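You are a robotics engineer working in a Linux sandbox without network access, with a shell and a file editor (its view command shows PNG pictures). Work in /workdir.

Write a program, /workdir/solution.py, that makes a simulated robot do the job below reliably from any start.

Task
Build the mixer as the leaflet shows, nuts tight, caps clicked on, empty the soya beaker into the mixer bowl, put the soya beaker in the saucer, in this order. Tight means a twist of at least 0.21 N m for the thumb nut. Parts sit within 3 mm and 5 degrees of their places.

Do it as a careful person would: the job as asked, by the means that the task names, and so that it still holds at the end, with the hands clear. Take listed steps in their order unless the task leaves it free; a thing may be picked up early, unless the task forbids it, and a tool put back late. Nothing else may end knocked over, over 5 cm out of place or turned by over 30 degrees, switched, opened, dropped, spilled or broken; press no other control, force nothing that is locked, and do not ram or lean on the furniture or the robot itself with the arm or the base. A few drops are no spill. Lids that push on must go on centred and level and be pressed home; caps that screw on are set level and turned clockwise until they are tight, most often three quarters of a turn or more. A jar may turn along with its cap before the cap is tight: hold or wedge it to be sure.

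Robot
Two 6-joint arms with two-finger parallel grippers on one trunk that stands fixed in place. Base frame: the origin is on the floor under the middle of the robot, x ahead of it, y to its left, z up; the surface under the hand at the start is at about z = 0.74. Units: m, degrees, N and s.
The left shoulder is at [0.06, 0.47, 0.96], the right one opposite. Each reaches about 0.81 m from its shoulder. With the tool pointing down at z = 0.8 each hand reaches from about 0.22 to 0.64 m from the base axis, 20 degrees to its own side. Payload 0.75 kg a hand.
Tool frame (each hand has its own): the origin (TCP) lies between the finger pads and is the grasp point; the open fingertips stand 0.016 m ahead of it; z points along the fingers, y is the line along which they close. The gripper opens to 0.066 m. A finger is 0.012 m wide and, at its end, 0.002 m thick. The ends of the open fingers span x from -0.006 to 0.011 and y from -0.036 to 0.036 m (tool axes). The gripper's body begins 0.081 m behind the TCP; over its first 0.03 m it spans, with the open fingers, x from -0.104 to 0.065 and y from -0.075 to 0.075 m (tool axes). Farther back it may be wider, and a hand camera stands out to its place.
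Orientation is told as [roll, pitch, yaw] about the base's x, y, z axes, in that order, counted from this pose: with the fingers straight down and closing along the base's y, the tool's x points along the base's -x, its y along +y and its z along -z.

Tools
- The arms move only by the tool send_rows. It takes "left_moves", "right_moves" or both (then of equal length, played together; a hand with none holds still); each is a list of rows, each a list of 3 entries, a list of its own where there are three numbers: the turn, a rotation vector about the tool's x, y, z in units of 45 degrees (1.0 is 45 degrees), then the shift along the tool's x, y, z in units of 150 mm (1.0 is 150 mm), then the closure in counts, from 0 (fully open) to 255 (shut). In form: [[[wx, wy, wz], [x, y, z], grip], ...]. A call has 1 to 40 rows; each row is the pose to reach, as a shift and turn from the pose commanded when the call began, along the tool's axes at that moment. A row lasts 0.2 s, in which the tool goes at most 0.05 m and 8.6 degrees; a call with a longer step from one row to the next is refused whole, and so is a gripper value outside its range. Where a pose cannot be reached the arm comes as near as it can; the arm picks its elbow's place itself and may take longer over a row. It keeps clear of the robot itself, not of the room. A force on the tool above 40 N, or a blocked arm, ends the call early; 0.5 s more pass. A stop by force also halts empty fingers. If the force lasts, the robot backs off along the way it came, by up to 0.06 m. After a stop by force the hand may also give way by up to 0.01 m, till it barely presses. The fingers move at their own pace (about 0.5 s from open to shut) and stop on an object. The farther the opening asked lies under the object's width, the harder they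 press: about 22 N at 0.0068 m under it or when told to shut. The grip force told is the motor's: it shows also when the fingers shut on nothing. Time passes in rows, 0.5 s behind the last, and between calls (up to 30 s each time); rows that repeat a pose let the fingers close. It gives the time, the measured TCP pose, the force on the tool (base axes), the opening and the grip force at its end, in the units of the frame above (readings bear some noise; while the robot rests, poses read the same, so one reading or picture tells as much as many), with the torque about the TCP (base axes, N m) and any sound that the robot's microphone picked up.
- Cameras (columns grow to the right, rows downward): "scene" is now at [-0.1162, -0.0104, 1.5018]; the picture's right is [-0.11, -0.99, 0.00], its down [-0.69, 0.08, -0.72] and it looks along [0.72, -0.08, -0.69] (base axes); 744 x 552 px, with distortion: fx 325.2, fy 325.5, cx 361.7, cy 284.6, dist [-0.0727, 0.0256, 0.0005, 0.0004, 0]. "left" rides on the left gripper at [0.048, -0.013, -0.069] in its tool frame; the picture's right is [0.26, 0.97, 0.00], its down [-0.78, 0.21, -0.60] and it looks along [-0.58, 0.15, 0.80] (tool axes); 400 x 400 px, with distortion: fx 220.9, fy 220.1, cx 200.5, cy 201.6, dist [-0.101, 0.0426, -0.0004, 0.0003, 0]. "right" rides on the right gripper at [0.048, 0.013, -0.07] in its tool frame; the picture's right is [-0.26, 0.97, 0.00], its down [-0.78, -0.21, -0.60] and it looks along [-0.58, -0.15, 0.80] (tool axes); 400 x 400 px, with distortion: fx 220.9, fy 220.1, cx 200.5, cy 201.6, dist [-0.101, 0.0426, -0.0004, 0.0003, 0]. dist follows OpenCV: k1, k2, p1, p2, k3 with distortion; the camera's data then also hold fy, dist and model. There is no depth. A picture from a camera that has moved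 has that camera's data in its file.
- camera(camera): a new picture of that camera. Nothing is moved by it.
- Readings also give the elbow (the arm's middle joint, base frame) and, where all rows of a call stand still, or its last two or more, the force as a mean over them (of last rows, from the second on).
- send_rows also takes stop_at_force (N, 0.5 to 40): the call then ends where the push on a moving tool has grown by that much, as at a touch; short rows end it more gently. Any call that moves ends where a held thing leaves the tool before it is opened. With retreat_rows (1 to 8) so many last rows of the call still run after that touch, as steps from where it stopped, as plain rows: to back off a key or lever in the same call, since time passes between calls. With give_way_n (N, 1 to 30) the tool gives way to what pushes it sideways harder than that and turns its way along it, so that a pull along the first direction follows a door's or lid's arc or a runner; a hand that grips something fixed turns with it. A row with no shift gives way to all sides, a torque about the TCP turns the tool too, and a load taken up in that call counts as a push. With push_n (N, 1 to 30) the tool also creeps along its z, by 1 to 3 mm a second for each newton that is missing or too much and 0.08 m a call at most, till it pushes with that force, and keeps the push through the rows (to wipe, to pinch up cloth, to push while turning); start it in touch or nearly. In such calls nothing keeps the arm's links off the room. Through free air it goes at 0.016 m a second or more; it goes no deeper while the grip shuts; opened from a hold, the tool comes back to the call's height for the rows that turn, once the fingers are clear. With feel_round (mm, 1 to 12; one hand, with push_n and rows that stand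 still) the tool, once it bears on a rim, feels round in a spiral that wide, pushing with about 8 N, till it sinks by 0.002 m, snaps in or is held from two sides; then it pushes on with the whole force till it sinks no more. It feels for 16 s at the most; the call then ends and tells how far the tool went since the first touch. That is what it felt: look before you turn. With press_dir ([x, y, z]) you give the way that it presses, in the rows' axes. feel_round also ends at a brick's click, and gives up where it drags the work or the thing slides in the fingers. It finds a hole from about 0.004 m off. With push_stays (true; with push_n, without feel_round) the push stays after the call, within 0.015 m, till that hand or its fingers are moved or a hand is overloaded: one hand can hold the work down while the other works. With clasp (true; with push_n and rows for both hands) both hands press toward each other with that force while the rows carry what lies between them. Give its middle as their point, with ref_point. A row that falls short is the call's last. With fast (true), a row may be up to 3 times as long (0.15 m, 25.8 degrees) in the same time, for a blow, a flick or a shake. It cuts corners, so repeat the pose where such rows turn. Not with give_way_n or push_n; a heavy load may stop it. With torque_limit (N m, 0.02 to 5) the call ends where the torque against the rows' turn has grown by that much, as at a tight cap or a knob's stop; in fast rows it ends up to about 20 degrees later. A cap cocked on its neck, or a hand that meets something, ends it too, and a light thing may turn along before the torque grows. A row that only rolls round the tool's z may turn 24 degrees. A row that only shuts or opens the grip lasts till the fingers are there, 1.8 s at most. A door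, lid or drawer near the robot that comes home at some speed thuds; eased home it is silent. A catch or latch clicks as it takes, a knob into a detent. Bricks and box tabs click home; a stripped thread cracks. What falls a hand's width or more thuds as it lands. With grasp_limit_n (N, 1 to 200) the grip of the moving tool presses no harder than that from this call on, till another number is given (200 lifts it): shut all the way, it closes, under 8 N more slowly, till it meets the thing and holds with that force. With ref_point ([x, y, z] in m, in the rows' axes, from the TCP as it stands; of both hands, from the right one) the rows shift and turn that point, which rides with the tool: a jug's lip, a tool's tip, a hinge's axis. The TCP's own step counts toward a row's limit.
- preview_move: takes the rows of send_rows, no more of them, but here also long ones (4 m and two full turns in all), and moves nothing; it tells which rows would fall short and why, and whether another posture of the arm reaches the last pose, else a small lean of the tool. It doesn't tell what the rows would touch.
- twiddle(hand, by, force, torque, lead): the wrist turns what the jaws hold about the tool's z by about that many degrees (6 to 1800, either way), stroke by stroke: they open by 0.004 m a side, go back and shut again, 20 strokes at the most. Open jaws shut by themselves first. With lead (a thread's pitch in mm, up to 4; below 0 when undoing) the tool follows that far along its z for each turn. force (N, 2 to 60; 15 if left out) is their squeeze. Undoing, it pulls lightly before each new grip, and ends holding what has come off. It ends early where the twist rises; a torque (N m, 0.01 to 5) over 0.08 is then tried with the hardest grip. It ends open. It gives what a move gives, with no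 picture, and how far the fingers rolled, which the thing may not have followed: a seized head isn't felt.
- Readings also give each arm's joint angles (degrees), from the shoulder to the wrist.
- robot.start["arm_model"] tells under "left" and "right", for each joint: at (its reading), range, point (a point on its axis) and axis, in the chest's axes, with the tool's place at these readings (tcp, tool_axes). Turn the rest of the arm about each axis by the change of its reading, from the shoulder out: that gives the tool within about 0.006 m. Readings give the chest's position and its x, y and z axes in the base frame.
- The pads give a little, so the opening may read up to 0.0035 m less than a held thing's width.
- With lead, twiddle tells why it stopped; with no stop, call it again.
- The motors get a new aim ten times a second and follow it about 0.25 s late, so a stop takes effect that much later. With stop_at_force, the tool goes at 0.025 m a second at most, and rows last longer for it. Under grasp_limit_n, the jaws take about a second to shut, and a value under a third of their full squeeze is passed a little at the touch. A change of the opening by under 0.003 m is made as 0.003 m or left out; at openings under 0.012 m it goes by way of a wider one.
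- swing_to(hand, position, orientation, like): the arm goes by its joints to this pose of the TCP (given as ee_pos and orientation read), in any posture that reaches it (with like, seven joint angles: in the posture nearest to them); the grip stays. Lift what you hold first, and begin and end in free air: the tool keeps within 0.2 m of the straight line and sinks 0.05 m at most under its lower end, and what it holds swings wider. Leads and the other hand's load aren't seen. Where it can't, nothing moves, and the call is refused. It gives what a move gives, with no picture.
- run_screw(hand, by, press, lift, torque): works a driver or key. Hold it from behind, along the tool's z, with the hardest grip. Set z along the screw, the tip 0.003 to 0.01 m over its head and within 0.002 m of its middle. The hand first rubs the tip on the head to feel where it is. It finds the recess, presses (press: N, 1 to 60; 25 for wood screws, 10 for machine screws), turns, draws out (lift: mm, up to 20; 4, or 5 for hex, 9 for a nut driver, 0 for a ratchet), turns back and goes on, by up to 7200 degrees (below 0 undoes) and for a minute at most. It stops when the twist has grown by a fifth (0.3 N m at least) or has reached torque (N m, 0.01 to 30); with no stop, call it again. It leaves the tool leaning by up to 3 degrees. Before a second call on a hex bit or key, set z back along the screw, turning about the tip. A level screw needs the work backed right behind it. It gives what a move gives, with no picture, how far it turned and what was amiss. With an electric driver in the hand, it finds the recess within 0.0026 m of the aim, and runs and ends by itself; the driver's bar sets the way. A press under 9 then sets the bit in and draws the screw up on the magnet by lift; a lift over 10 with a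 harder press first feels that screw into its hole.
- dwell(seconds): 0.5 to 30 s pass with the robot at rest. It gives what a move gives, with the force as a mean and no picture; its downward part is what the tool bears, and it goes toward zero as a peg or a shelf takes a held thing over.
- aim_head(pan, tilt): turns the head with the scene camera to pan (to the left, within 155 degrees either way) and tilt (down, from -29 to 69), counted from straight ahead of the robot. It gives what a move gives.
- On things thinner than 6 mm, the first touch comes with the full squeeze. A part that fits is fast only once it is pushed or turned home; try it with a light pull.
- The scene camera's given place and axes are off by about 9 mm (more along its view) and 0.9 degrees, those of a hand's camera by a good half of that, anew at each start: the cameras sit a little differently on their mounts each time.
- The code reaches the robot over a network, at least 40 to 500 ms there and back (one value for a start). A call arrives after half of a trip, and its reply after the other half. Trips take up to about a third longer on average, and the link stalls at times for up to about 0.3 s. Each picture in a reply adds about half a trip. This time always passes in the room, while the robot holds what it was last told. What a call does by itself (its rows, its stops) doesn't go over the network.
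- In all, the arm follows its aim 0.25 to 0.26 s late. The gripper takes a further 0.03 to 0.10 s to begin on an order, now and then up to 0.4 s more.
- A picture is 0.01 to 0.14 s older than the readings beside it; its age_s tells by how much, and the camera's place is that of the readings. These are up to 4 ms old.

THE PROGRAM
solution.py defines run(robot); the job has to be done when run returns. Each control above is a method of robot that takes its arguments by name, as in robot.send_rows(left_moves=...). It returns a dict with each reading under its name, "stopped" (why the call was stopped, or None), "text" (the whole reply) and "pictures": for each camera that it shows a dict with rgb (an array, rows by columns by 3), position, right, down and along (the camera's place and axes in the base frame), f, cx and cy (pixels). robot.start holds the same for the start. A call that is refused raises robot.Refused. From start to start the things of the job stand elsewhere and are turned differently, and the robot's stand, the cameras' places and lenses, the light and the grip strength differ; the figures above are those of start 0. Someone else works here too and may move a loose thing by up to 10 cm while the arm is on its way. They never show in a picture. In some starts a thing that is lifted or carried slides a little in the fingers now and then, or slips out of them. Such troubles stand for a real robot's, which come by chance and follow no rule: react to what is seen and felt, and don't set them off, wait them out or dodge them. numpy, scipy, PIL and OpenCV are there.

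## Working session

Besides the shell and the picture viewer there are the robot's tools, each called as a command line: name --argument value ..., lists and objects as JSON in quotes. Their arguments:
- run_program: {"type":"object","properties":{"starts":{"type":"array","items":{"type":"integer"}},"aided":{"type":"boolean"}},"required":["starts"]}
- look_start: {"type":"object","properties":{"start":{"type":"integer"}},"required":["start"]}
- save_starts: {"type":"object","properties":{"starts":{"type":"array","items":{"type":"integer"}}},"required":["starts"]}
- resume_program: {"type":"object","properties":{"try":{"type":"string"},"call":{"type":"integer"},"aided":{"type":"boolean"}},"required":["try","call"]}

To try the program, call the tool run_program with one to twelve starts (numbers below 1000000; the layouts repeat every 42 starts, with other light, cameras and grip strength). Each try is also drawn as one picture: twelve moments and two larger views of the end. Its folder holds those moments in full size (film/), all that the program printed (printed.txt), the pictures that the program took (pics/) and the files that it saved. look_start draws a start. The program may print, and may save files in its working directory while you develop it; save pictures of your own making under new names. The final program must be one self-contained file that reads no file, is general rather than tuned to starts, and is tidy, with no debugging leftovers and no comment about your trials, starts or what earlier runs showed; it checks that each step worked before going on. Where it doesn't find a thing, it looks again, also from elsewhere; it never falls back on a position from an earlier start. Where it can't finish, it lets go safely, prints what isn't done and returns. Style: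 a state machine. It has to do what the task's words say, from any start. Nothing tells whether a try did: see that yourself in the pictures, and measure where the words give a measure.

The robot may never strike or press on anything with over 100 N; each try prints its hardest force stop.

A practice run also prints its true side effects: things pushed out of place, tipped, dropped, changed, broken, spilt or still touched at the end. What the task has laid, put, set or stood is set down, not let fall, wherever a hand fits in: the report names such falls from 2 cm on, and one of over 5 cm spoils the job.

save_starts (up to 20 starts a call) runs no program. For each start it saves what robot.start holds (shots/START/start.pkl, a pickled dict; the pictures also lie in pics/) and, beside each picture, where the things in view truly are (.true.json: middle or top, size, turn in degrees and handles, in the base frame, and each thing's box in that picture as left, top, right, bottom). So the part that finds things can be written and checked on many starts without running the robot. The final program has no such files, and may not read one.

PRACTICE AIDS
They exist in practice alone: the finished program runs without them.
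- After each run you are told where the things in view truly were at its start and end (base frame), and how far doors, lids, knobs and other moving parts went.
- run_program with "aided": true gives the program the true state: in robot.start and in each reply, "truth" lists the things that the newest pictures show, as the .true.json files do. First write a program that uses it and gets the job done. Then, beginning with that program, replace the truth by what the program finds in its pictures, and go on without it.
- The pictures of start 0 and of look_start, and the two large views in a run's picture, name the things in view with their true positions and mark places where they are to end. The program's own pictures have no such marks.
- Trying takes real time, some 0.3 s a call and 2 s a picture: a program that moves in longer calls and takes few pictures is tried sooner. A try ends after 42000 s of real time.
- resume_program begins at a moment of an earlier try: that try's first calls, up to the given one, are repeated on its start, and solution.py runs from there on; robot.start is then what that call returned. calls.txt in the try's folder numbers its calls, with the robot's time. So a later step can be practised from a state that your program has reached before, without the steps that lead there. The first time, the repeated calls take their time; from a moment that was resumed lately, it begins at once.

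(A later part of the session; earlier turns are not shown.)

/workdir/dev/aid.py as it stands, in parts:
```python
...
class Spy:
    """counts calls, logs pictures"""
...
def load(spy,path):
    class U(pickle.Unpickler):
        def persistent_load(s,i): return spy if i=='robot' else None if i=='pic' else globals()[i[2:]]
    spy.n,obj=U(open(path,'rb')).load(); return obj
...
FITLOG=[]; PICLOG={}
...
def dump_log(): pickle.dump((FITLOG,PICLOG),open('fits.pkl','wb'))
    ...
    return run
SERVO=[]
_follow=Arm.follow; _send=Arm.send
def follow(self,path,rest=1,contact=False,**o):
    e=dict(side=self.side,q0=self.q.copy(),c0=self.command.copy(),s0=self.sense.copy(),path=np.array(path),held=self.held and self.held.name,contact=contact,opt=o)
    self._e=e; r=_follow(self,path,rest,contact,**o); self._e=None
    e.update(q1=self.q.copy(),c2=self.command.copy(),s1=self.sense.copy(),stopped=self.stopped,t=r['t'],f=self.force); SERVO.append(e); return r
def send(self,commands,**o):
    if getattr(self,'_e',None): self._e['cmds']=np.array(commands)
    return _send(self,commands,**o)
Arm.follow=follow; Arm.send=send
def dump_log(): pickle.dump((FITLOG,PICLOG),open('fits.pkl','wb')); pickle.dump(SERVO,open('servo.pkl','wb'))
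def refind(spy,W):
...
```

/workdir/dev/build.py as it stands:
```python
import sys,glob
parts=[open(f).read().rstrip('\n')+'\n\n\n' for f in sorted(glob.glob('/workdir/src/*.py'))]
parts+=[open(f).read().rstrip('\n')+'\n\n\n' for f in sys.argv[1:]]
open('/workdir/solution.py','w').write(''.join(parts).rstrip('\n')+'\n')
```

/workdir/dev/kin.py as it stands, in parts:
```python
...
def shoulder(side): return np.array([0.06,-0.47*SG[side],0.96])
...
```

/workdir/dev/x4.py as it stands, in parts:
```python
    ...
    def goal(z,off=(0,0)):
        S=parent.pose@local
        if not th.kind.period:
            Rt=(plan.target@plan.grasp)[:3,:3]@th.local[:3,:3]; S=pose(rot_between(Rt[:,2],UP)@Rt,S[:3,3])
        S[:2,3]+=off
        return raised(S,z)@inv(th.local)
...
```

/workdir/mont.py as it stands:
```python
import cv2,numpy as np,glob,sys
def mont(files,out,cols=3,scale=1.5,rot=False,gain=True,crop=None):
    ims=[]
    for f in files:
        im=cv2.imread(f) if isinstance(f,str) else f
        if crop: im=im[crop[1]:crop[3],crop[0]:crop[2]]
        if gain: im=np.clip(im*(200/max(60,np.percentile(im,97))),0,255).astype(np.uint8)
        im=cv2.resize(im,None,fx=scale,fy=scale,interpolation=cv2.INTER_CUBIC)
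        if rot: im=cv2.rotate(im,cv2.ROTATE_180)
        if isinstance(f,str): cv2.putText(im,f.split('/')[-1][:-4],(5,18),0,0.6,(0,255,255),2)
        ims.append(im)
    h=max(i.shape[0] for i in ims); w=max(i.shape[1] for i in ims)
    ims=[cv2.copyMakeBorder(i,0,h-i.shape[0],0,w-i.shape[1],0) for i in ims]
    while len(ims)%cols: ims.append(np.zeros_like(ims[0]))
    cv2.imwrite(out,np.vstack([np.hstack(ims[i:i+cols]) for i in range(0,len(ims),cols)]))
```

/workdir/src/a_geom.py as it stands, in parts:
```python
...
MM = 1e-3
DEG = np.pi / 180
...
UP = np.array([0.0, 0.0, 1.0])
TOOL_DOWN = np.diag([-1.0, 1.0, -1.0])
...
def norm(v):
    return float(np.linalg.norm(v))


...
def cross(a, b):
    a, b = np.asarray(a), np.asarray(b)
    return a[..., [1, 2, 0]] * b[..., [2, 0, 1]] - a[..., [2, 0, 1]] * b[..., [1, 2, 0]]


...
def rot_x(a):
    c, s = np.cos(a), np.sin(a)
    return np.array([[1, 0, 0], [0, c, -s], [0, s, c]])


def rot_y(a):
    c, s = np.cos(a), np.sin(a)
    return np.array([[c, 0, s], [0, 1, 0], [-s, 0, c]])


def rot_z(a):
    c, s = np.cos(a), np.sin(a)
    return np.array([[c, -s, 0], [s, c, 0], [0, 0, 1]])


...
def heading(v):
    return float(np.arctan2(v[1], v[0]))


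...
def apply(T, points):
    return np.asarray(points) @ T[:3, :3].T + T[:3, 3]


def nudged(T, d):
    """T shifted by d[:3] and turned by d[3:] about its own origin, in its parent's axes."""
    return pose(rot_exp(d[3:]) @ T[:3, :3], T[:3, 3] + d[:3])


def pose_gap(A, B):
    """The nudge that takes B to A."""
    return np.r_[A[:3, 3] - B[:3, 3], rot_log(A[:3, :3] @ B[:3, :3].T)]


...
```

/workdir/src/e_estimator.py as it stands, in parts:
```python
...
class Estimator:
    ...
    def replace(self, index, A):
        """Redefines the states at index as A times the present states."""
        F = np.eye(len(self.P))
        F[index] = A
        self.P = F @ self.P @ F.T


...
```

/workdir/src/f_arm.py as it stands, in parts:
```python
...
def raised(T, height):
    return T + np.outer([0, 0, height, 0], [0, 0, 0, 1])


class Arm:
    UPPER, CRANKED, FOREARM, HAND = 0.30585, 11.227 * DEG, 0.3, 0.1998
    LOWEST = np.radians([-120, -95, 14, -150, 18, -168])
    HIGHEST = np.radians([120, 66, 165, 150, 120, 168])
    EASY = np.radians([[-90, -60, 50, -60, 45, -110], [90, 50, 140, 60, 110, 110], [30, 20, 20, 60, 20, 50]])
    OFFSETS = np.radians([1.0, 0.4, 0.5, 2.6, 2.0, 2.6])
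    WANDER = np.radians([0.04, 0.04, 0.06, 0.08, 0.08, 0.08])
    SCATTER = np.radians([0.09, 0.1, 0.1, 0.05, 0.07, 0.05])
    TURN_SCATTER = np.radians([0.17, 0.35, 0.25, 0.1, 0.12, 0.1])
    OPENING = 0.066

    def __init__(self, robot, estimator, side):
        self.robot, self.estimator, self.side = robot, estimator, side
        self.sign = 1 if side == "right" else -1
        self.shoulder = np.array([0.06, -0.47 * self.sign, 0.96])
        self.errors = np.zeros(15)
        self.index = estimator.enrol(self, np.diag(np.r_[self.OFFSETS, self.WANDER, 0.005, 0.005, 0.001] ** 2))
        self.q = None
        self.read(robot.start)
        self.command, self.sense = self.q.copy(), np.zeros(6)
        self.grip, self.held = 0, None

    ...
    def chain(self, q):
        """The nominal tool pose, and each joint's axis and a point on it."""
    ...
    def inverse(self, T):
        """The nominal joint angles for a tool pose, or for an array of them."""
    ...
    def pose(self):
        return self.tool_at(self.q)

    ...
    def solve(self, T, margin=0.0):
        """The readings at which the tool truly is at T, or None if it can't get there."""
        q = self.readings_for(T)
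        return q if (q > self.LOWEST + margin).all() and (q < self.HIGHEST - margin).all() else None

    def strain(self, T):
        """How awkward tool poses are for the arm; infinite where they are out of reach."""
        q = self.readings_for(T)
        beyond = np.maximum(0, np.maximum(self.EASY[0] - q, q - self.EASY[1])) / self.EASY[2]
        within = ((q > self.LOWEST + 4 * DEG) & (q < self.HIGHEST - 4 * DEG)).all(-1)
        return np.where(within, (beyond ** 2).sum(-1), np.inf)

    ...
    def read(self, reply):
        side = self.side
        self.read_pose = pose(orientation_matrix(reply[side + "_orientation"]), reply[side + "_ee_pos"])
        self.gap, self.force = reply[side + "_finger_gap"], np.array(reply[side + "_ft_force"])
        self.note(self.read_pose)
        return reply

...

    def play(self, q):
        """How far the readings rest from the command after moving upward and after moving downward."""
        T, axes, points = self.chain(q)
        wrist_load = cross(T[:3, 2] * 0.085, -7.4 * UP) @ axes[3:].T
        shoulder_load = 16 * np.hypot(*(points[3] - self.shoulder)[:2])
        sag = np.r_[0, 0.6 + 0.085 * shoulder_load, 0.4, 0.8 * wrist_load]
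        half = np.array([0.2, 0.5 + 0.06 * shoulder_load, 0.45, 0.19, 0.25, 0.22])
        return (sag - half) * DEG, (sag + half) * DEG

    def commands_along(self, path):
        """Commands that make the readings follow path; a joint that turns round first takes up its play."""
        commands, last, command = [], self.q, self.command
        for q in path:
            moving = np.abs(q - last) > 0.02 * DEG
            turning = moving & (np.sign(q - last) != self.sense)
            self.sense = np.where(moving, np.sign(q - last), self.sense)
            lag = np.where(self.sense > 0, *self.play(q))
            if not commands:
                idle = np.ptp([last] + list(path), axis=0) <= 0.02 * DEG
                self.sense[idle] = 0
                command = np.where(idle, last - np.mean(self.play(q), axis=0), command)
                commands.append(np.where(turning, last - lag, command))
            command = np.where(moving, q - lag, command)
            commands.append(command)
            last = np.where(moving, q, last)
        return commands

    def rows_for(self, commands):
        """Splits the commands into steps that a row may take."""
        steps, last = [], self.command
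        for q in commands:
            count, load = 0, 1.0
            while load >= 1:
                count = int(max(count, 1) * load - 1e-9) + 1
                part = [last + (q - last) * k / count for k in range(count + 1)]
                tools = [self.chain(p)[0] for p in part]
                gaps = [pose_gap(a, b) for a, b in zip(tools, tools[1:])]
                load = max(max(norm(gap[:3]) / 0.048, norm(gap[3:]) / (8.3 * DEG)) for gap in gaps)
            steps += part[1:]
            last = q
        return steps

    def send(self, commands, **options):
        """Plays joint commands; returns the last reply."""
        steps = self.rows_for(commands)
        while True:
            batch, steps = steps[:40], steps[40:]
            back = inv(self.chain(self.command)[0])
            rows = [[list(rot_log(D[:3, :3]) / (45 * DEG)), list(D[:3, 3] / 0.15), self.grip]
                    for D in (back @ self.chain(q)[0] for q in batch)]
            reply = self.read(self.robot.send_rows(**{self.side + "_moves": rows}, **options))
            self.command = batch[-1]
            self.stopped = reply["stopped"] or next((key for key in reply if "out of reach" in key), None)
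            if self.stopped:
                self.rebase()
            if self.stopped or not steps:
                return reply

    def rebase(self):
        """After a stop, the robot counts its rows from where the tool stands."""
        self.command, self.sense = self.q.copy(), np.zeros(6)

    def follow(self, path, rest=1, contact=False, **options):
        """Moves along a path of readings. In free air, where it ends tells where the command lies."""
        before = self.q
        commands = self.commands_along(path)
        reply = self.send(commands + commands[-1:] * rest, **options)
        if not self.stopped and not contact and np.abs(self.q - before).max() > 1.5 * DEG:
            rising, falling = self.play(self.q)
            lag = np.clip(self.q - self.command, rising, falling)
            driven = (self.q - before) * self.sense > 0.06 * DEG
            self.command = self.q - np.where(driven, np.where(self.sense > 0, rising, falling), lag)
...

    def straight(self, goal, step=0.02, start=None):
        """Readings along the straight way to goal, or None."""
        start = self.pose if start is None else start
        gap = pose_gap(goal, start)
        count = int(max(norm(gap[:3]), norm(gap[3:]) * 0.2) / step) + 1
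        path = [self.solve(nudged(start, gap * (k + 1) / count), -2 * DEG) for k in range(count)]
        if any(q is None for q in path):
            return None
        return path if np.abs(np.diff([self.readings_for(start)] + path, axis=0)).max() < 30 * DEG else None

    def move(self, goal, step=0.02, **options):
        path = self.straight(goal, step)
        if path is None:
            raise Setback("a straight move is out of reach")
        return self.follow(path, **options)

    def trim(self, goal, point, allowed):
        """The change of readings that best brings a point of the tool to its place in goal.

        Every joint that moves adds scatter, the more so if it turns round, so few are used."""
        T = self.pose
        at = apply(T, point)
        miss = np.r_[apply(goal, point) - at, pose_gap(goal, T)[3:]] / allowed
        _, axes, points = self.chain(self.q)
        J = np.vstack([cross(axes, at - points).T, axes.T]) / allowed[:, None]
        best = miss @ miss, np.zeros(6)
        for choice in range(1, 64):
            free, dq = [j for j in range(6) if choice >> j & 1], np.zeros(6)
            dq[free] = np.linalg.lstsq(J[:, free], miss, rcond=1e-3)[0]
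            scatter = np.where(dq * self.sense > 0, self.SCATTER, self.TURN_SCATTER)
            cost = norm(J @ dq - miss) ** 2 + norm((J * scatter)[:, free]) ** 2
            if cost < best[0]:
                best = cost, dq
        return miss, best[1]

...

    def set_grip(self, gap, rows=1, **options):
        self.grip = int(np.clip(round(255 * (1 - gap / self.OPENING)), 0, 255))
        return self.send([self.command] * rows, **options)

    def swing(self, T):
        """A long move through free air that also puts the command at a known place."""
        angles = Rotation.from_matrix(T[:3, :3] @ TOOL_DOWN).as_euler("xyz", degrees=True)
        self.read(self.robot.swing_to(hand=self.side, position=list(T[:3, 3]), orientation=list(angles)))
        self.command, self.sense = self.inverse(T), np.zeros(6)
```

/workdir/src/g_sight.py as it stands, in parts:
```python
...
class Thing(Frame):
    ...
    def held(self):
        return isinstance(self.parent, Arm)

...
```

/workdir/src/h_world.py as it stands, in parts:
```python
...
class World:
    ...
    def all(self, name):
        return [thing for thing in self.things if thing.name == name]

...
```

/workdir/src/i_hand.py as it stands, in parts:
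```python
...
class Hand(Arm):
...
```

```bash
cd /workdir
python - <<'EOF'
import re
s=open('src/f_arm.py').read()
a=s.index('    # Moves\n'); b=s.index('    def rows_for(')
s=s[:a]+'''    # Moves

    def play(self, q):
        """The middle and half the width of the band, counted from the command, in which the readings rest."""
        T, axes, points = self.chain(q)
        wrist_load = cross(T[:3, 2] * 0.085, -7.4 * UP) @ axes[3:].T
        shoulder_load = 16 * np.hypot(*(points[3] - self.shoulder)[:2])
        sag = np.r_[0, 0.6 + 0.085 * shoulder_load, 0.4, 0.8 * wrist_load]
        half = np.array([0.15, 0.5 + 0.06 * shoulder_load, 0.45, 0.19, 0.25, 0.18])
        return sag * DEG + self.learnt[0], half * DEG + self.learnt[1]

    def commands_along(self, path):
        """Commands that make the readings follow path, where that ends, and which way each joint went last."""
        commands, last, sense = [], self.q, np.zeros(6)
        for q in path:
            moving = np.abs(q - last) > 0.02 * DEG
            sense = np.where(moving, np.sign(q - last), sense)
            sag, half = self.play(q)
            if not commands:
                commands.append(last - sag + sense * half)
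            last = np.where(moving, q, last)
            commands.append(last - sag + sense * half)
        return commands, last, sense

'''+s[b:]
a=s.index('            if self.stopped:\n                self.rebase()'); b=s.index('    def straight(')
s=s[:a]+'''            if self.stopped:
                self.command = self.q.copy()
            if self.stopped or not steps:
                return reply

    def follow(self, path, rest=3, contact=False, **options):
        """Moves along a path of readings and ends with the motors at ease. Free moves teach it the play."""
        commands, end, sense = self.commands_along(path)
        reply = self.send(commands + commands[-1:] * rest + [end - self.play(end)[0]], **options)
        if not self.stopped and not contact:
            miss = np.clip(self.q - end, -0.6 * DEG, 0.6 * DEG) * np.abs(sense)
            self.learnt = np.clip(self.learnt + [0.3 * miss, -0.12 * sense * miss], -self.LEARNABLE, self.LEARNABLE)
        return reply

    def relax(self):
        return self.send([self.q - self.play(self.q)[0]])

'''+s[b:]
a=s.index('    def trim('); b=s.index('    def set_grip(')
s=s[:a]+'''    def levers(self, point):
        """How a point of the tool shifts, and how the tool turns, with each joint."""
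        T, axes, points = self.chain(self.q + self.errors[:6])
        return np.vstack([cross(axes, apply(T, point) - points).T, axes.T])

    def miss(self, goal, point):
        return np.r_[apply(goal, point) - apply(self.pose, point), pose_gap(goal, self.pose)[3:]]

    def trim(self, miss, levers, allowed):
        """The change of readings that best makes up for a miss. Each joint that moves adds scatter."""
        miss, J = miss / allowed, levers / allowed[:, None]
        best = miss @ miss, np.zeros(6)
        for choice in range(1, 64):
            free, dq = [j for j in range(6) if choice >> j & 1], np.zeros(6)
            dq[free] = np.linalg.lstsq(J[:, free], miss, rcond=1e-3)[0]
            cost = norm(J @ dq - miss) ** 2 + 0.5 * norm((J * self.SCATTER)[:, free]) ** 2
            if cost < best[0]:
                best = cost, dq
        return best[1]

    def settle(self, goal, point=(0, 0, 0), across=MM, along=2 * MM, lean=DEG, tries=5):
        """Brings a point of the tool to its place in goal."""
        allowed = np.array([across, across, along, lean, lean, lean])
        for _ in range(tries):
            miss = self.miss(goal, point)
            dq = self.trim(miss, self.levers(point), allowed)
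            if within(miss, allowed) or not dq.any():
                break
            self.follow([self.q + dq])
            if self.stopped:
                break

    def dip(self, point, depth):
        """Lowers a point of the tool by the shoulder alone, which bears lightly on whatever stops it."""
        self.follow([self.q - np.eye(6)[1] * depth * k / 2 / self.levers(point)[2, 1] for k in (1, 2)], 4, True)

'''+s[b:]
s=s.replace('''        self.command, self.sense = self.q.copy(), np.zeros(6)
        self.grip''','''        self.command, self.learnt = self.q.copy(), np.zeros((2, 6))
        self.grip''').replace("self.command, self.sense = self.inverse(T), np.zeros(6)","self.command = self.inverse(T)")
s=s.replace('''    SCATTER = np.radians([0.09, 0.1, 0.1, 0.05, 0.07, 0.05])
    TURN_SCATTER = np.radians([0.17, 0.35, 0.25, 0.1, 0.12, 0.1])
''','''    SCATTER = np.radians([0.09, 0.13, 0.18, 0.13, 0.16, 0.13])
    LEARNABLE = np.radians([[0.3, 1.2, 0.8, 1.5, 1.0, 1.0], [0.12, 0.6, 0.35, 0.15, 0.2, 0.15]])
''')
s=s.replace('''class Arm:
''','''def within(miss, allowed):
    return norm(miss[:2]) < allowed[0] and (np.abs(miss) < allowed).all()


class Arm:
''').replace("        within = ((q","        reached = ((q").replace("np.where(within,","np.where(reached,")
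open('src/f_arm.py','w').write(s)
s=open('dev/aid.py').read()
a=s.index('SERVO=[]'); b=s.index('def dump_log(): pickle.dump((FITLOG,PICLOG),open(\'fits.pkl\',\'wb\')); pickle')
s=s[:a]+'''SERVO=[]
_follow=Arm.follow
def follow(self,path,rest=3,contact=False,**o):
    e=dict(side=self.side,q0=self.q.copy(),path=np.array(path),held=self.held and self.held.name,contact=contact,opt=o,learnt=self.learnt.copy())
    r=_follow(self,path,rest,contact,**o)
    e.update(q1=self.q.copy(),c1=self.command.copy(),stopped=self.stopped,t=r['t'],f=self.force,tq=r[self.side+'_ft_torque']); SERVO.append(e); return r
Arm.follow=follow
'''+s[b:]
open('dev/aid.py','w').write(s)
EOF
cat > dev/x5.py <<'EOF'
@guarded
def run(robot):
    spy=Spy(robot); W=World(); R=Hand(spy,W,'right'); rng=np.random.default_rng(0); log=[]
    q0=np.radians([30,15,85,0,80,0]); R.swing(R.chain(q0)[0])
    for k in range(30):
        r=R.send([q0+np.radians([3,4,3,3,3,3])*rng.uniform(-1,1,6)]*3); log.append((R.q.copy(),R.command.copy(),R.force,r['right_ft_torque']))
    pickle.dump(log,open('log.pkl','wb')); pt=np.array([0,0,.06])
    for p,lean in(([.44,-.17,.95],0),([.40,-.05,.90],0),([.3,-.35,.9],0),([.52,0,.92],25)):
        az=heading(np.array(p)-R.shoulder); T=pose(rot_z(az)@rot_y(-lean*DEG)@TOOL_DOWN,p)
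        R.move(raised(T,.03)); print('post',R.q/DEG)
        for k in range(5):
            G=nudged(T,np.r_[rng.normal(0,.002,2),0,0,0,0]); 
            if k==0: R.move(G)
            out=[]
            for i in range(6):
                m=R.miss(G,pt); out.append(norm(m[:2])*1e3); al=np.array([.6*MM,.6*MM,2*MM,DEG,DEG,DEG])
                if within(m,al): break
                R.follow([R.q+R.trim(m,R.levers(pt),al)])
            a=apply(R.pose,pt); lv=R.levers(pt)[:3,1]; R.dip(pt,.01); b=apply(R.pose,pt); R.dip(pt,-.01); c=apply(R.pose,pt)
            print(np.array(out),'dip',(b-a-lv*(b-a)[2]/lv[2])[:2]*1e3,round((b-a)[2]*1e3,1),'back',(c-a)*1e3)
        print(R.learnt/DEG)
EOF
python dev/build.py dev/aid.py dev/x5.py
```

```text
(no output)
```

run_program --starts '[1]'

```text
start 1: the program ran to its end; ended at 308 s after 167 calls; force stops 0; side effects: none; picture: runs/026_start1/film.png
truly, at the start (base frame, m): mixer stand middle [0.44, -0.045, 0.808], turned -90.0 degrees; mixer bowl middle [0.573, 0.257, 0.776], turned 89.0 degrees; mixer paddle middle [0.53, -0.303, 0.807], turned 82.0 degrees; mixer bridge middle [0.264, -0.048, 0.745], turned -90.0 degrees; long sleeve middle [0.319, -0.241, 0.795], turned -94.0 degrees; long sleeve middle [0.314, -0.301, 0.795], turned -94.0 degrees; shaft bush middle [0.443, -0.451, 0.75], turned 144.0 degrees; mixer crank middle [0.286, -0.558, 0.757], turned 137.0 degrees; thumb nut middle [0.316, -0.392, 0.755], turned -27.0 degrees; thumb nut middle [0.531, -0.506, 0.747], turned 65.0 degrees; shaft cap middle [0.329, -0.099, 0.748], turned 1.0 degrees; crank cap middle [0.416, -0.391, 0.751], turned 17.0 degrees; soya beaker middle [0.316, 0.16, 0.783], turned 166.0 degrees; saucer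 top [0.297, 0.333, 0.744], turned 33.0 degrees; saucer middle [0.297, 0.333, 0.746], turned 33.0 degrees; peg board middle [0.285, -0.314, 0.753], turned -94.0 degrees
truly, at the end (base frame, m): mixer stand middle [0.44, -0.045, 0.808], turned -90.0 degrees; mixer bowl middle [0.573, 0.257, 0.776], turned 89.0 degrees; mixer paddle middle [0.53, -0.303, 0.807], turned 82.0 degrees; mixer bridge middle [0.264, -0.048, 0.745], turned -90.0 degrees; long sleeve middle [0.319, -0.241, 0.795], turned -94.0 degrees; long sleeve middle [0.314, -0.301, 0.795], turned -94.0 degrees; shaft bush middle [0.443, -0.451, 0.75], turned 144.0 degrees; mixer crank middle [0.286, -0.558, 0.757], turned 137.0 degrees; thumb nut middle [0.316, -0.392, 0.755], turned -27.0 degrees; shaft cap middle [0.329, -0.099, 0.748], turned 1.0 degrees; crank cap middle [0.416, -0.391, 0.751], turned 17.0 degrees; soya beaker middle [0.316, 0.16, 0.783], turned 166.0 degrees; saucer top [0.297, 0.333, 0.744], turned 33.0 degrees; leaflet middle [0.762, -0.081, 0.873], turned -88.0 degrees; saucer middle [0.297, 0.333, 0.746], turned 33.0 degrees; peg board middle [0.285, -0.314, 0.753], turned -94.0 degrees
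post [38.44 26.3  68.41 -0.1  85.59  0.05]
[1.4  1.23 0.68 0.55] dip [-0.54 -0.03] -10.3 back [-1.22 -0.64 -0.5 ]
[4.19 0.58 1.39 0.64 0.82 1.03] dip [-0.1  -0.32] -8.8 back [-0.76 -0.83  0.1 ]
[2.31 0.94 0.9  0.2 ] dip [-0.72 -0.54] -8.5 back [-1.46 -1.23  1.2 ]
[3.45 0.56] dip [-0.12  0.16] -8.7 back [ 0.57  0.33 -0.5 ]
[1.36 0.49 0.47 0.41 0.49 0.41] dip [0.58 0.23] -8.4 back [ 0.46 -0.07  1.6 ]
[[ 0.06  0.21 -0.13 -0.04 -0.04 -0.08]
 [-0.01 -0.02  0.03 -0.06 -0.02 -0.03]]
post [50.77 40.9  52.36  0.1  86.84 -0.23]
[1.97 0.82 0.82 0.76 0.66 1.06] dip [ 0.52 -0.21] -11.7 back [ 0.9  -0.56 -5.  ]
[6.08 1.49 1.03 0.95 1.   1.  ] dip [-0.53 -1.36] -8.7 back [-0.1  -1.91  0.8 ]
[7.18 0.61 1.75 0.21 1.06 1.28] dip [ 0.78 -0.48] -6.0 back [1.92 0.84 3.51]
[2.44 0.9  0.36] dip [0.18 0.71] -6.8 back [0.92 2.4  4.53]
[4.77 1.21 0.89 0.75 0.63 0.61] dip [0.05 0.42] -10.2 back [-0.5  0.1 -1.2]
[[-0.04  0.3  -0.07  0.   -0.02 -0.08]
 [ 0.    0.12 -0.1  -0.06 -0.   -0.05]]
post [ 26.92 -12.12 128.09  -0.12  63.04   0.48]
[1.   0.39] dip [0.16 0.13] -10.5 back [1.08 0.54 0.7 ]
[1.81 1.14 0.63 0.9  1.22 0.8 ] dip [1.03 0.77] -9.2 back [2.65 1.58 1.81]
[6.25 1.18 0.98 1.01 1.11 1.08] dip [-0.07  0.06] -8.9 back [1.66 0.58 2.  ]
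[4.14 0.59] dip [0.37 0.02] -9.1 back [0.69 1.18 0.6 ]
[4.05 1.36 1.24 0.62 0.57] dip [-0.69  0.74] -10.7 back [-0.69  1.31 -0.8 ]
[[-0.07 -0.06 -0.08  0.01 -0.09 -0.08]
 [-0.05 -0.04 -0.1  -0.09  0.01  0.01]]
post [45.56 52.67 31.06  0.17 71.67 -0.18]
[3.18 1.35 0.63 1.04 0.1  0.17] dip [-0.26 -0.33] -11.4 back [-0.7  -1.01 -5.86]
[6.34 1.08 0.77 1.04 1.13 1.77] dip [0.86 0.69] -14.9 back [  0.67   0.66 -11.72]
[3.15 2.29 1.08 1.2  0.91 0.62] dip [0.29 0.39] -15.1 back [ 0.13 -0.07 -8.51]
[3.92 0.99 0.01] dip [-2.29 -1.95] -13.9 back [-4.24 -4.01 -7.66]
[6.09 1.01 2.85 1.31 0.16 0.4 ] dip [ 0.11 -0.54] -11.0 back [-0.92 -1.48 -5.91]
[[ 0.04  0.2   0.05  0.05 -0.46  0.04]
 [-0.05  0.13 -0.01 -0.05  0.02 -0.14]]
```

```bash
cd /workdir; cat runs/026_start1/printed.txt | head -16; cat > t24.py <<'EOF'
exec(open('dev/lib.py').read())
np.set_printoptions(precision=2,suppress=True,linewidth=200,formatter={'float':lambda x:f'{x:6.2f}'})
class R: start=pickle.load(open('shots/1/start.pkl','rb'))
a=Hand(R,World(),'right')
L=pickle.load(open('runs/026_start1/log.pkl','rb'))
TAU=[];LAG=[]
for q,c,f,tq in L:
    T,ax,pt=a.chain(q); TAU.append(cross(ax,T[:3,3]-pt)@f+ax@tq); LAG.append(q-c)
TAU=np.array(TAU);LAG=np.array(LAG)
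for j in range(6):
    p=np.polyfit(TAU[:,j],LAG[:,j],1); print(j,'tau sd',TAU[:,j].std().round(2),'mean',TAU[:,j].mean().round(2),'kp',(1/p[0]).round(1),'lag0',(p[1]/DEG).round(2),'resid',((LAG[:,j]-np.polyval(p,TAU[:,j])).std()/DEG).round(3),'lag sd',(LAG[:,j].std()/DEG).round(2))
EOF
python t24.py
```

```text
post [38.44 26.3  68.41 -0.1  85.59  0.05]
[1.4  1.23 0.68 0.55] dip [-0.54 -0.03] -10.3 back [-1.22 -0.64 -0.5 ]
[4.19 0.58 1.39 0.64 0.82 1.03] dip [-0.1  -0.32] -8.8 back [-0.76 -0.83  0.1 ]
[2.31 0.94 0.9  0.2 ] dip [-0.72 -0.54] -8.5 back [-1.46 -1.23  1.2 ]
[3.45 0.56] dip [-0.12  0.16] -8.7 back [ 0.57  0.33 -0.5 ]
[1.36 0.49 0.47 0.41 0.49 0.41] dip [0.58 0.23] -8.4 back [ 0.46 -0.07  1.6 ]
[[ 0.06  0.21 -0.13 -0.04 -0.04 -0.08]
 [-0.01 -0.02  0.03 -0.06 -0.02 -0.03]]
post [50.77 40.9  52.36  0.1  86.84 -0.23]
[1.97 0.82 0.82 0.76 0.66 1.06] dip [ 0.52 -0.21] -11.7 back [ 0.9  -0.56 -5.  ]
[6.08 1.49 1.03 0.95 1.   1.  ] dip [-0.53 -1.36] -8.7 back [-0.1  -1.91  0.8 ]
[7.18 0.61 1.75 0.21 1.06 1.28] dip [ 0.78 -0.48] -6.0 back [1.92 0.84 3.51]
[2.44 0.9  0.36] dip [0.18 0.71] -6.8 back [0.92 2.4  4.53]
[4.77 1.21 0.89 0.75 0.63 0.61] dip [0.05 0.42] -10.2 back [-0.5  0.1 -1.2]
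[[-0.04  0.3  -0.07  0.   -0.02 -0.08]
 [ 0.    0.12 -0.1  -0.06 -0.   -0.05]]
0 tau sd 0.23 mean -0.01 kp 311.5 lag0 -0.06 resid 0.181 lag sd 0.19
1 tau sd 1.4 mean 0.16 kp 145.4 lag0 1.07 resid 0.754 lag sd 0.93
2 tau sd 2.45 mean -0.38 kp 521.0 lag0 0.51 resid 0.453 lag sd 0.53
3 tau sd 0.14 mean -0.02 kp 151.4 lag0 -0.02 resid 0.152 lag sd 0.16
4 tau sd 1.47 mean -0.35 kp 679.0 lag0 -0.02 resid 0.284 lag sd 0.31
5 tau sd 0.03 mean -0.0 kp 19.0 lag0 -0.08 resid 0.209 lag sd 0.23
```

```bash
cd /workdir; cat > dev/x5.py <<'EOF'
@guarded
def run(robot):
    spy=Spy(robot); W=World(); rng=np.random.default_rng(0); log=[]
    for side in('right','left'):
        R=Hand(spy,W,side); R.swing(R.home); n=0
        while n<22:
            rho=rng.uniform(.28,.74); lean=rng.choice([0,0,15,30,45]); az=rng.uniform(-5,10)*DEG*R.sign
            T=pose(rot_z(az)@rot_y(-lean*DEG)@rot_x(rng.choice([0,0,20,-20])*DEG)@rot_z(rng.uniform(-1.5,1.5))@TOOL_DOWN,np.r_[R.shoulder[:2]+rho*np.array([np.cos(az),np.sin(az)]),rng.uniform(.91,.98)])
            q=R.solve(T,5*DEG)
            if q is None: continue
            n+=1; s=np.radians([1,-2.5,1.5,1,1.2,1])*[1,1,rng.choice([1,-1]),1,1,1]
            R.send([q+s*1.5,q+s*1.5,q+s*1.5,q])
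            for k,d in((-.9,-1),(.3,1),(1.2,1),(0,-1)):
                r=R.send([q+s*k]*4); log.append((side,np.sign(s*d),R.q.copy(),R.command.copy(),R.force,r[side+'_ft_torque'],R.stopped))
        R.swing(R.home)
    pickle.dump(log,open('log.pkl','wb'))
EOF
python dev/build.py dev/aid.py dev/x5.py
```

```text
(no output)
```

run_program --starts '[1,8]'

```text
start 1: the program ran to its end; ended at 398 s after 224 calls; force stops 0; side effects: none; picture: runs/027_start1/film.png
truly, at the start (base frame, m): mixer stand middle [0.44, -0.045, 0.808], turned -90.0 degrees; mixer bowl middle [0.573, 0.257, 0.776], turned 89.0 degrees; mixer paddle middle [0.53, -0.303, 0.807], turned 82.0 degrees; mixer bridge middle [0.264, -0.048, 0.745], turned -90.0 degrees; long sleeve middle [0.319, -0.241, 0.795], turned -94.0 degrees; long sleeve middle [0.314, -0.301, 0.795], turned -94.0 degrees; shaft bush middle [0.443, -0.451, 0.75], turned 144.0 degrees; mixer crank middle [0.286, -0.558, 0.757], turned 137.0 degrees; thumb nut middle [0.316, -0.392, 0.755], turned -27.0 degrees; thumb nut middle [0.531, -0.506, 0.747], turned 65.0 degrees; shaft cap middle [0.329, -0.099, 0.748], turned 1.0 degrees; crank cap middle [0.416, -0.391, 0.751], turned 17.0 degrees; soya beaker middle [0.316, 0.16, 0.783], turned 166.0 degrees; saucer top [0.297, 0.333, 0.744], turned 33.0 degrees; saucer middle [0.297, 0.333, 0.746], turned 33.0 degrees; peg board middle [0.285, -0.314, 0.753], turned -94.0 degrees
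truly, at the end (base frame, m): mixer stand middle [0.44, -0.045, 0.808], turned -90.0 degrees; mixer bowl middle [0.573, 0.257, 0.776], turned 89.0 degrees; mixer paddle middle [0.461, -0.272, 0.807], turned 83.0 degrees; mixer bridge middle [0.264, -0.048, 0.745], turned -90.0 degrees; long sleeve middle [0.319, -0.241, 0.795], turned -94.0 degrees; long sleeve middle [0.314, -0.301, 0.795], turned -94.0 degrees; shaft bush middle [0.443, -0.451, 0.75], turned 144.0 degrees; mixer crank middle [0.286, -0.558, 0.757], turned 137.0 degrees; thumb nut middle [0.316, -0.392, 0.755], turned -27.0 degrees; thumb nut middle [0.531, -0.506, 0.747], turned 65.0 degrees; shaft cap middle [0.329, -0.099, 0.748], turned 1.0 degrees; crank cap middle [0.416, -0.391, 0.751], turned 17.0 degrees; soya beaker middle [0.316, 0.16, 0.783], turned 166.0 degrees; saucer top [0.297, 0.333, 0.744], turned 33.0 degrees; saucer middle [0.297, 0.333, 0.746], turned 33.0 degrees; peg board middle [0.285, -0.314, 0.753], turned -94.0 degrees

start 8: the program ran to its end; ended at 393 s after 224 calls; force stops 0; side effects: none; picture: runs/027_start8/film.png
truly, at the start (base frame, m): mixer stand middle [0.454, -0.064, 0.808], turned 79.0 degrees; mixer bowl middle [0.534, 0.247, 0.776], turned 163.0 degrees; mixer paddle middle [0.581, -0.298, 0.807], turned 180.0 degrees; mixer bridge middle [0.268, -0.053, 0.745], turned -93.0 degrees; long sleeve middle [0.294, -0.269, 0.795], turned -90.0 degrees; long sleeve middle [0.294, -0.329, 0.795], turned -90.0 degrees; shaft bush middle [0.549, -0.433, 0.75], turned 96.0 degrees; mixer crank middle [0.469, -0.507, 0.757], turned 73.0 degrees; thumb nut middle [0.364, -0.298, 0.747], turned -62.0 degrees; thumb nut middle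 [0.439, -0.266, 0.747], turned -115.0 degrees; shaft cap middle [0.373, -0.352, 0.748], turned 172.0 degrees; crank cap middle [0.486, -0.367, 0.751], turned 171.0 degrees; soya beaker middle [0.375, 0.152, 0.783], turned -86.0 degrees; saucer top [0.32, 0.267, 0.744], turned 160.0 degrees; saucer middle [0.32, 0.267, 0.746], turned 160.0 degrees; peg board middle [0.266, -0.344, 0.753], turned -90.0 degrees
truly, at the end (base frame, m): mixer stand middle [0.454, -0.064, 0.808], turned 79.0 degrees; mixer bowl middle [0.534, 0.247, 0.776], turned 163.0 degrees; mixer paddle middle [0.581, -0.298, 0.807], turned 180.0 degrees; mixer bridge middle [0.268, -0.053, 0.745], turned -93.0 degrees; long sleeve middle [0.294, -0.269, 0.795], turned -90.0 degrees; long sleeve middle [0.294, -0.329, 0.795], turned -90.0 degrees; shaft bush middle [0.549, -0.433, 0.75], turned 96.0 degrees; mixer crank middle [0.469, -0.507, 0.757], turned 73.0 degrees; thumb nut middle [0.364, -0.298, 0.747], turned -62.0 degrees; thumb nut middle [0.439, -0.266, 0.747], turned -115.0 degrees; shaft cap middle [0.373, -0.352, 0.748], turned 172.0 degrees; crank cap middle [0.486, -0.367, 0.751], turned 171.0 degrees; soya beaker middle [0.375, 0.152, 0.783], turned -86.0 degrees; saucer top [0.32, 0.267, 0.744], turned 160.0 degrees; peg board middle [0.266, -0.344, 0.753], turned -90.0 degrees; saucer middle [0.32, 0.267, 0.746], turned 160.0 degrees
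```

```bash
cd /workdir; cat > t24.py <<'EOF'
exec(open('dev/lib.py').read())
np.set_printoptions(precision=3,suppress=True,linewidth=200,formatter={'float':lambda x:f'{x:6.3f}'})
class R: start=pickle.load(open('shots/1/start.pkl','rb'))
A={s:Hand(R,World(),s) for s in('left','right')}
for run in('027_start1','027_start8'):
  L=pickle.load(open(f'runs/{run}/log.pkl','rb'))
  for side in A:
    a=A[side]; rows=[x for x in L if x[0]==side and not x[6]]
    S=np.array([x[1] for x in rows]); lag=np.array([x[2]-x[3] for x in rows])/DEG
    G=[]
    for x in rows:
        T,ax,pt=a.chain(x[2]); z=T[:3,2]; w=pt[3]; e=pt[2]
        arm=lambda p,j: cross(p-pt[j],-UP)@ax[j]
        hand=w+z*.085+T[:3,0]*.005
        G.append([0,arm((e+a.shoulder)/2,1)*7.5+arm((e+w)/2,1)*8+arm(hand,1)*9,arm((e+w)/2,2)*8+arm(hand,2)*9,arm(hand,3)*9,arm(hand,4)*9,arm(w+T[:3,0]*.005,5)*9])
    G=np.array(G); print(run,side,len(rows))
    for j in range(6):
        X=np.column_stack([1+0*G[:,j],G[:,j],-S[:,j],-S[:,j]*np.abs(G[:,j])]); p=np.linalg.lstsq(X,lag[:,j],rcond=None)[0]
        print('  J',j+1,'sag0,sagG,half0,halfG',p,'resid %.2f'%(lag[:,j]-X@p).std(),'G %.2f..%.2f'%(G[:,j].min(),G[:,j].max()))
    F=np.array([np.r_[x[4],x[5]] for x in rows]); 
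    if side=='right':
      TAU=[]
      for x in rows:
        T,ax,pt=a.chain(x[2]); TAU.append(cross(ax,T[:3,3]-pt)@x[4]+ax@x[5])
      TAU=np.array(TAU)
      print('  tau half',(TAU*S).mean(0),'tau mean',TAU.mean(0),'sd',(TAU-S*(TAU*S).mean(0)).std(0))
EOF
python t24.py
```

```text
027_start1 left 88
  J 1 sag0,sagG,half0,halfG [-0.032  0.000  0.172  0.000] resid 0.19 G 0.00..0.00
  J 2 sag0,sagG,half0,halfG [ 0.272  0.142  0.534  0.081] resid 0.24 G 2.96..9.90
  J 3 sag0,sagG,half0,halfG [-0.848  0.341  0.666 -0.064] resid 0.42 G 3.16..4.21
  J 4 sag0,sagG,half0,halfG [ 0.034  0.638  0.158 -0.185] resid 0.22 G -0.36..0.32
  J 5 sag0,sagG,half0,halfG [ 0.016 -0.136  0.147  0.460] resid 0.29 G -0.16..0.35
  J 6 sag0,sagG,half0,halfG [-0.011 -0.924  0.140  0.802] resid 0.32 G -0.03..0.03
027_start1 right 88
  J 1 sag0,sagG,half0,halfG [-0.059  0.000  0.127  0.000] resid 0.21 G 0.00..0.00
  J 2 sag0,sagG,half0,halfG [ 0.496  0.081  0.509  0.070] resid 0.36 G 3.21..10.22
  J 3 sag0,sagG,half0,halfG [-2.355  0.796  0.563 -0.048] resid 0.72 G 3.18..4.33
  J 4 sag0,sagG,half0,halfG [ 0.018  0.387  0.124 -0.015] resid 0.23 G -0.36..0.29
  J 5 sag0,sagG,half0,halfG [-0.155  0.321  0.214 -0.249] resid 0.42 G -0.16..0.36
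  J 6 sag0,sagG,half0,halfG [-0.123 -1.276  0.126  0.208] resid 0.35 G -0.03..0.03
  tau half [-0.013 -0.976 -2.205 -0.199 -0.880 -0.038] tau mean [ 0.026  0.352  0.073  0.011 -0.145  0.004] sd [ 0.441  1.311  0.982  0.253  1.255  0.032]
027_start8 left 88
  J 1 sag0,sagG,half0,halfG [-0.035  0.000  0.116  0.000] resid 0.10 G 0.00..0.00
  J 2 sag0,sagG,half0,halfG [ 0.183  0.146  0.339  0.101] resid 0.15 G 2.92..9.88
  J 3 sag0,sagG,half0,halfG [-1.066  0.410  1.223 -0.228] resid 0.28 G 3.16..4.21
  J 4 sag0,sagG,half0,halfG [ 0.018  0.513  0.148 -0.050] resid 0.18 G -0.36..0.32
  J 5 sag0,sagG,half0,halfG [-0.001  0.064  0.158 -0.214] resid 0.21 G -0.16..0.35
  J 6 sag0,sagG,half0,halfG [-0.038 -1.838  0.137 -1.040] resid 0.21 G -0.03..0.03
027_start8 right 88
  J 1 sag0,sagG,half0,halfG [-0.029  0.000  0.160  0.000] resid 0.09 G 0.00..0.00
  J 2 sag0,sagG,half0,halfG [ 0.240  0.153  0.612  0.075] resid 0.18 G 3.21..10.25
  J 3 sag0,sagG,half0,halfG [ 0.929 -0.144  0.707 -0.091] resid 0.37 G 3.18..4.33
  J 4 sag0,sagG,half0,halfG [-0.008  0.388  0.126  0.041] resid 0.17 G -0.36..0.30
  J 5 sag0,sagG,half0,halfG [-0.049  0.543  0.116  0.184] resid 0.25 G -0.16..0.37
  J 6 sag0,sagG,half0,halfG [-0.034 -1.053  0.182 -6.481] resid 0.22 G -0.03..0.03
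  tau half [-0.060 -0.914 -1.908 -0.203 -1.164 -0.040] tau mean [-0.072  0.324 -0.055 -0.013 -0.222  0.000] sd [ 0.510  1.225  1.365  0.245  1.234  0.032]
```

```bash
cd /workdir; cat > t25.py <<'EOF'
exec(open('dev/lib.py').read())
np.set_printoptions(precision=2,suppress=True,linewidth=200,formatter={'float':lambda x:f'{x:5.2f}'})
class R: start=pickle.load(open('shots/1/start.pkl','rb'))
a=Hand(R,World(),'right')
L=[x for x in pickle.load(open(f'runs/027_start1/log.pkl','rb')) if x[0]=='right']
for i in range(0,len(L),4):
    seg=L[i:i+4]; r=[];C=[]
    for x in seg:
        sag,half=a.play(x[2]); e=x[2]-x[3]-sag+x[1]*half; r.append(e/DEG); C.append(pose_gap(a.chain(x[3]+e)[0],a.chain(x[3])[0])*np.r_[[1e3]*3,[57.3]*3])
    r=np.array(r); print(np.round(seg[0][3]/DEG).astype(int),'mean',r.mean(0),'sd',r.std(0),'cart',np.mean(C,0))
EOF
python t25.py
```

```text
[-5 37 58 -1 72 82] mean [-0.11 -0.01  0.40  0.11 -0.26 -0.10] sd [ 0.09  0.36  0.25  0.13  0.31  0.08] cart [-0.48 -0.69 -2.03  0.09  0.12 -0.01]
[  -4   22   96   50   34 -128] mean [-0.10  0.04  0.01  0.08  0.09 -0.11] sd [ 0.09  0.25  0.27  0.35  0.28  0.57] cart [-0.11 -0.66 -0.48  0.03  0.07  0.02]
[  8  -3 125 -22  64 -17] mean [ 0.04 -0.09 -0.14 -0.08 -0.00 -0.04] sd [ 0.08  0.16  0.20  0.07  0.18  0.22] cart [ 0.99  0.13  1.11 -0.03 -0.23  0.12]
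[ 4 42 48 -1 78 19] mean [-0.06 -0.90  2.04 -0.05 -1.02 -0.06] sd [ 0.12  0.12  0.15  0.17  0.28  0.15] cart [-2.97 -1.10 -2.39 -0.08  0.11 -0.01]
[-11  -2 123  27  55   1] mean [ 0.19 -0.27 -0.01  0.00 -0.05  0.26] sd [ 0.21  0.15  0.09  0.09  0.11  0.31] cart [ 0.21  1.05  1.62 -0.01 -0.23 -0.07]
[-7 58 35 31 51  4] mean [ 0.04 -0.15  1.24  0.25 -0.77 -0.40] sd [ 0.09  0.20  0.52  0.28  0.23  0.19] cart [-0.59  0.20 -5.53  0.02  0.26 -0.10]
[  7   4 113  -1  33  46] mean [-0.02  0.07 -0.31  0.14  0.04 -0.05] sd [ 0.14  0.15  0.18  0.34  0.25  0.40] cart [ 1.47  0.32  1.40  0.13 -0.19 -0.04]
[  5  22  89 -22  72 -36] mean [ 0.01 -0.02  0.12 -0.08  0.01 -0.05] sd [ 0.06  0.12  0.13  0.14  0.24  0.22] cart [-0.52 -0.24 -0.26 -0.09  0.11  0.09]
[ -3 -13 131  -1  50  69] mean [ 0.08 -0.33  0.09 -0.04 -0.21  0.15] sd [ 0.23  0.08  0.14  0.24  0.24  0.40] cart [ 0.22  0.34  1.45 -0.00 -0.45 -0.04]
[  3  18  94  -1  55 -78] mean [-0.24  0.08 -0.09  0.11 -0.08 -0.46] sd [ 0.22  0.12  0.21  0.15  0.29  0.36] cart [ 0.84 -1.64 -0.10 -0.01 -0.09  0.17]
[  2  58  23  -1  84 -50] mean [ 0.06 -0.86  2.26 -0.07 -1.16 -0.00] sd [ 0.10  0.34  1.03  0.05  0.46  0.20] cart [-1.50  0.35 -3.20 -0.09  0.24  0.05]
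[  8  34  63  -1  52 -40] mean [-0.12  0.20 -0.15  0.09  0.20 -0.32] sd [ 0.07  0.21  0.15  0.12  0.17  0.17] cart [ 0.15 -0.97 -1.45 -0.11  0.24  0.15]
[ 20  -1 120 -29  55 -26] mean [ 0.05 -0.23 -0.06 -0.00 -0.04 -0.05] sd [ 0.10  0.08  0.14  0.24  0.14  0.29] cart [ 0.40  0.51  1.66  0.11 -0.28  0.11]
[-6 35 65 -1 53 -3] mean [-0.06  0.65 -0.51  0.14 -0.02 -0.32] sd [ 0.09  0.30  0.34  0.13  0.22  0.17] cart [ 2.06 -0.37 -3.41 -0.01  0.13  0.21]
[ 10  -8 130 -29  54  58] mean [-0.51 -0.37 -0.13  0.10 -0.18 -0.58] sd [ 0.09  0.09  0.15  0.13  0.20  0.12] cart [ 1.09 -2.08  2.54  0.11 -0.42  0.05]
[ 10   3 111 -21  74   8] mean [-0.36 -0.46  0.29  0.05 -0.09 -0.44] sd [ 0.17  0.10  0.13  0.12  0.13  0.23] cart [-1.24 -2.16  1.22  0.10 -0.11  0.07]
[  0  30  74  -1  64 -56] mean [-0.04  0.23 -0.37 -0.02  0.17 -0.04] sd [ 0.13  0.13  0.31  0.19  0.10  0.11] cart [ 1.00 -0.46 -0.04 -0.04  0.03  0.00]
[ 17  19  93 -27  59 -33] mean [ 0.05 -0.12  0.43 -0.27 -0.39  0.21] sd [ 0.15  0.20  0.10  0.12  0.23  0.19] cart [-0.59 -0.27 -0.90 -0.11 -0.16  0.11]
[ -6  -4 127  61  33  -6] mean [-0.21 -0.21 -0.06  0.04  0.27 -0.12] sd [ 0.18  0.07  0.08  0.54  0.20  0.61] cart [-0.00 -0.74  1.85  0.07 -0.21  0.05]
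[  1  23  79  -1  78 -83] mean [-0.07 -0.09  0.54 -0.06 -0.47 -0.09] sd [ 0.12  0.21  0.21  0.15  0.15  0.21] cart [-0.77 -0.78 -2.09 -0.06 -0.01  0.03]
[  9  12  97 -26  62  76] mean [-0.05 -0.01  0.06 -0.05 -0.20 -0.13] sd [ 0.12  0.07  0.19  0.10  0.31  0.19] cart [ 0.44 -0.30 -0.08 -0.03 -0.10  0.16]
[  0  27  87  46  36 -91] mean [ 0.13 -0.05  0.41  0.01 -0.35 -0.02] sd [ 0.16  0.15  0.12  0.22  0.07  0.17] cart [-0.97  0.63 -1.97 -0.09  0.11 -0.09]
```

```bash
cd /workdir; python - <<'EOF'
s=open('src/f_arm.py').read()
a=s.index('    def play(self, q):'); b=s.index('    def commands_along(')
s=s[:a]+'''    def play(self, q):
        """The middle and half the width of the band, counted from the command, in which the readings rest."""
        T, axes, points = self.chain(q)
        moment = 9 * (points[3] + T[:3, 2] * 0.085 - points)
        moment[1:3] += 7.75 * (points[2] - points[1:3]) + 4 * (points[3] - points[1:3])
        load = (cross(moment, -UP) * axes).sum(1)
        sag = [0, 0.25, 0.4, 0, 0, 0] + load * [0, 0.14, 0, 0.45, 0.3, 0]
        half = [0.14, 0.5, 0.42, 0.15, 0.18, 0.15] + load * [0, 0.08, 0, 0, 0, 0]
        return sag * DEG + self.learnt[:, 0], half * DEG + self.learnt[:, 1]

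    def learn_play(self, miss, sense, travel):
        """A small Kalman filter for each joint. The band's middle changes with the posture."""
        keep = np.exp(-travel / 0.25 - 0.002)
        self.doubt[:, 0, 0] += (1 - keep ** 2) * (25 - self.doubt[:, 0, 0])
        self.doubt[:, [0, 1], [1, 0]] *= keep
        dragged = (sense == 0) & (np.abs(miss) > 0.15 * DEG)
        sense = np.where(dragged, np.sign(miss), sense)
        h = np.column_stack([np.abs(sense), -sense])
        Ph = np.einsum("jab,jb->ja", self.doubt, h)
        gain = Ph / (1 + (h * Ph).sum(1, keepdims=True))
        self.doubt -= gain[:, :, None] * Ph[:, None]
        self.learnt = np.clip(self.learnt + gain * miss[:, None], -self.LEARNABLE, self.LEARNABLE)

'''+s[b:]
a=s.index('    def follow(self'); b=s.index('    def relax(')
s=s[:a]+'''    def follow(self, path, rest=3, contact=False, **options):
        """Moves along a path of readings and ends with the motors at ease. Free moves teach it the play."""
        travel = 0.4 * norm((path[-1] - self.q)[:5])
        if travel > 0.1:
            self.learnt[:, 0] *= 0.3
        commands, end, sense = self.commands_along(path)
        reply = self.send(commands + commands[-1:] * rest + [end - self.play(end)[0]], **options)
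        self.learn_play(*((0 * end, 0 * sense) if self.stopped or contact else (self.q - end, sense)), travel)
        return reply

'''+s[b:]
s=s.replace("self.command, self.learnt = self.q.copy(), np.zeros((2, 6))","self.command = self.q.copy()\n        self.learnt, self.doubt = np.zeros((6, 2)), np.tile(np.diag([25.0, 0.5]), (6, 1, 1))")
s=s.replace("LEARNABLE = np.radians([[0.3, 1.2, 0.8, 1.5, 1.0, 1.0], [0.12, 0.6, 0.35, 0.15, 0.2, 0.15]])","LEARNABLE = np.radians([[0.8, 1.8, 3.0, 2.0, 2.0, 1.5], [0.1, 0.5, 0.3, 0.12, 0.15, 0.12]]).T")
s=s.replace('''        self.follow([self.q - np.eye(6)[1] * depth * k / 2 / self.levers(point)[2, 1] for k in (1, 2)], 4, True)''','''        step = -np.eye(6)[1] * depth / self.levers(point)[2, 1]
        self.follow([self.q + step / 2, self.q + step], 4, depth > 0)''')
open('src/f_arm.py','w').write(s)
EOF
cat > dev/x5.py <<'EOF'
@guarded
def run(robot):
    spy=Spy(robot); W=World(); R=Hand(spy,W,'right'); rng=np.random.default_rng(0); R.swing(R.home); pt=np.array([0,0,.06])
    for p,lean in(([.44,-.17,.97],0),([.40,-.05,.97],0),([.3,-.35,.95],0),([.52,0,.97],25)):
        az=heading(np.array(p)-R.shoulder); T=pose(rot_z(az)@rot_y(-lean*DEG)@TOOL_DOWN,p)
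        R.move(raised(T,.02)); print('post',R.q/DEG)
        for k in range(4):
            G=nudged(T,np.r_[rng.normal(0,.002,2),0,0,0,0]); 
            if k==0: R.move(G)
            out=[]
            for i in range(6):
                m=R.miss(G,pt); out.append(norm(m[:2])*1e3); al=np.array([.7*MM,.7*MM,2*MM,DEG,DEG,DEG])
                if within(m,al): break
                R.follow([R.q+R.trim(m,R.levers(pt),al)])
            a=apply(R.pose,pt); lv=R.levers(pt)[:3,1]; R.dip(pt,.01); b=apply(R.pose,pt); R.dip(pt,-.01); c=apply(R.pose,pt)
            print(np.array(out),'dip',(b-a-lv*(b-a)[2]/lv[2])[:2]*1e3,round((b-a)[2]*1e3,1),'up',round((c-b)[2]*1e3,1))
        print(R.learnt.T.ravel()/DEG)
EOF
python dev/build.py dev/aid.py dev/x5.py
```

```text
(no output)
```

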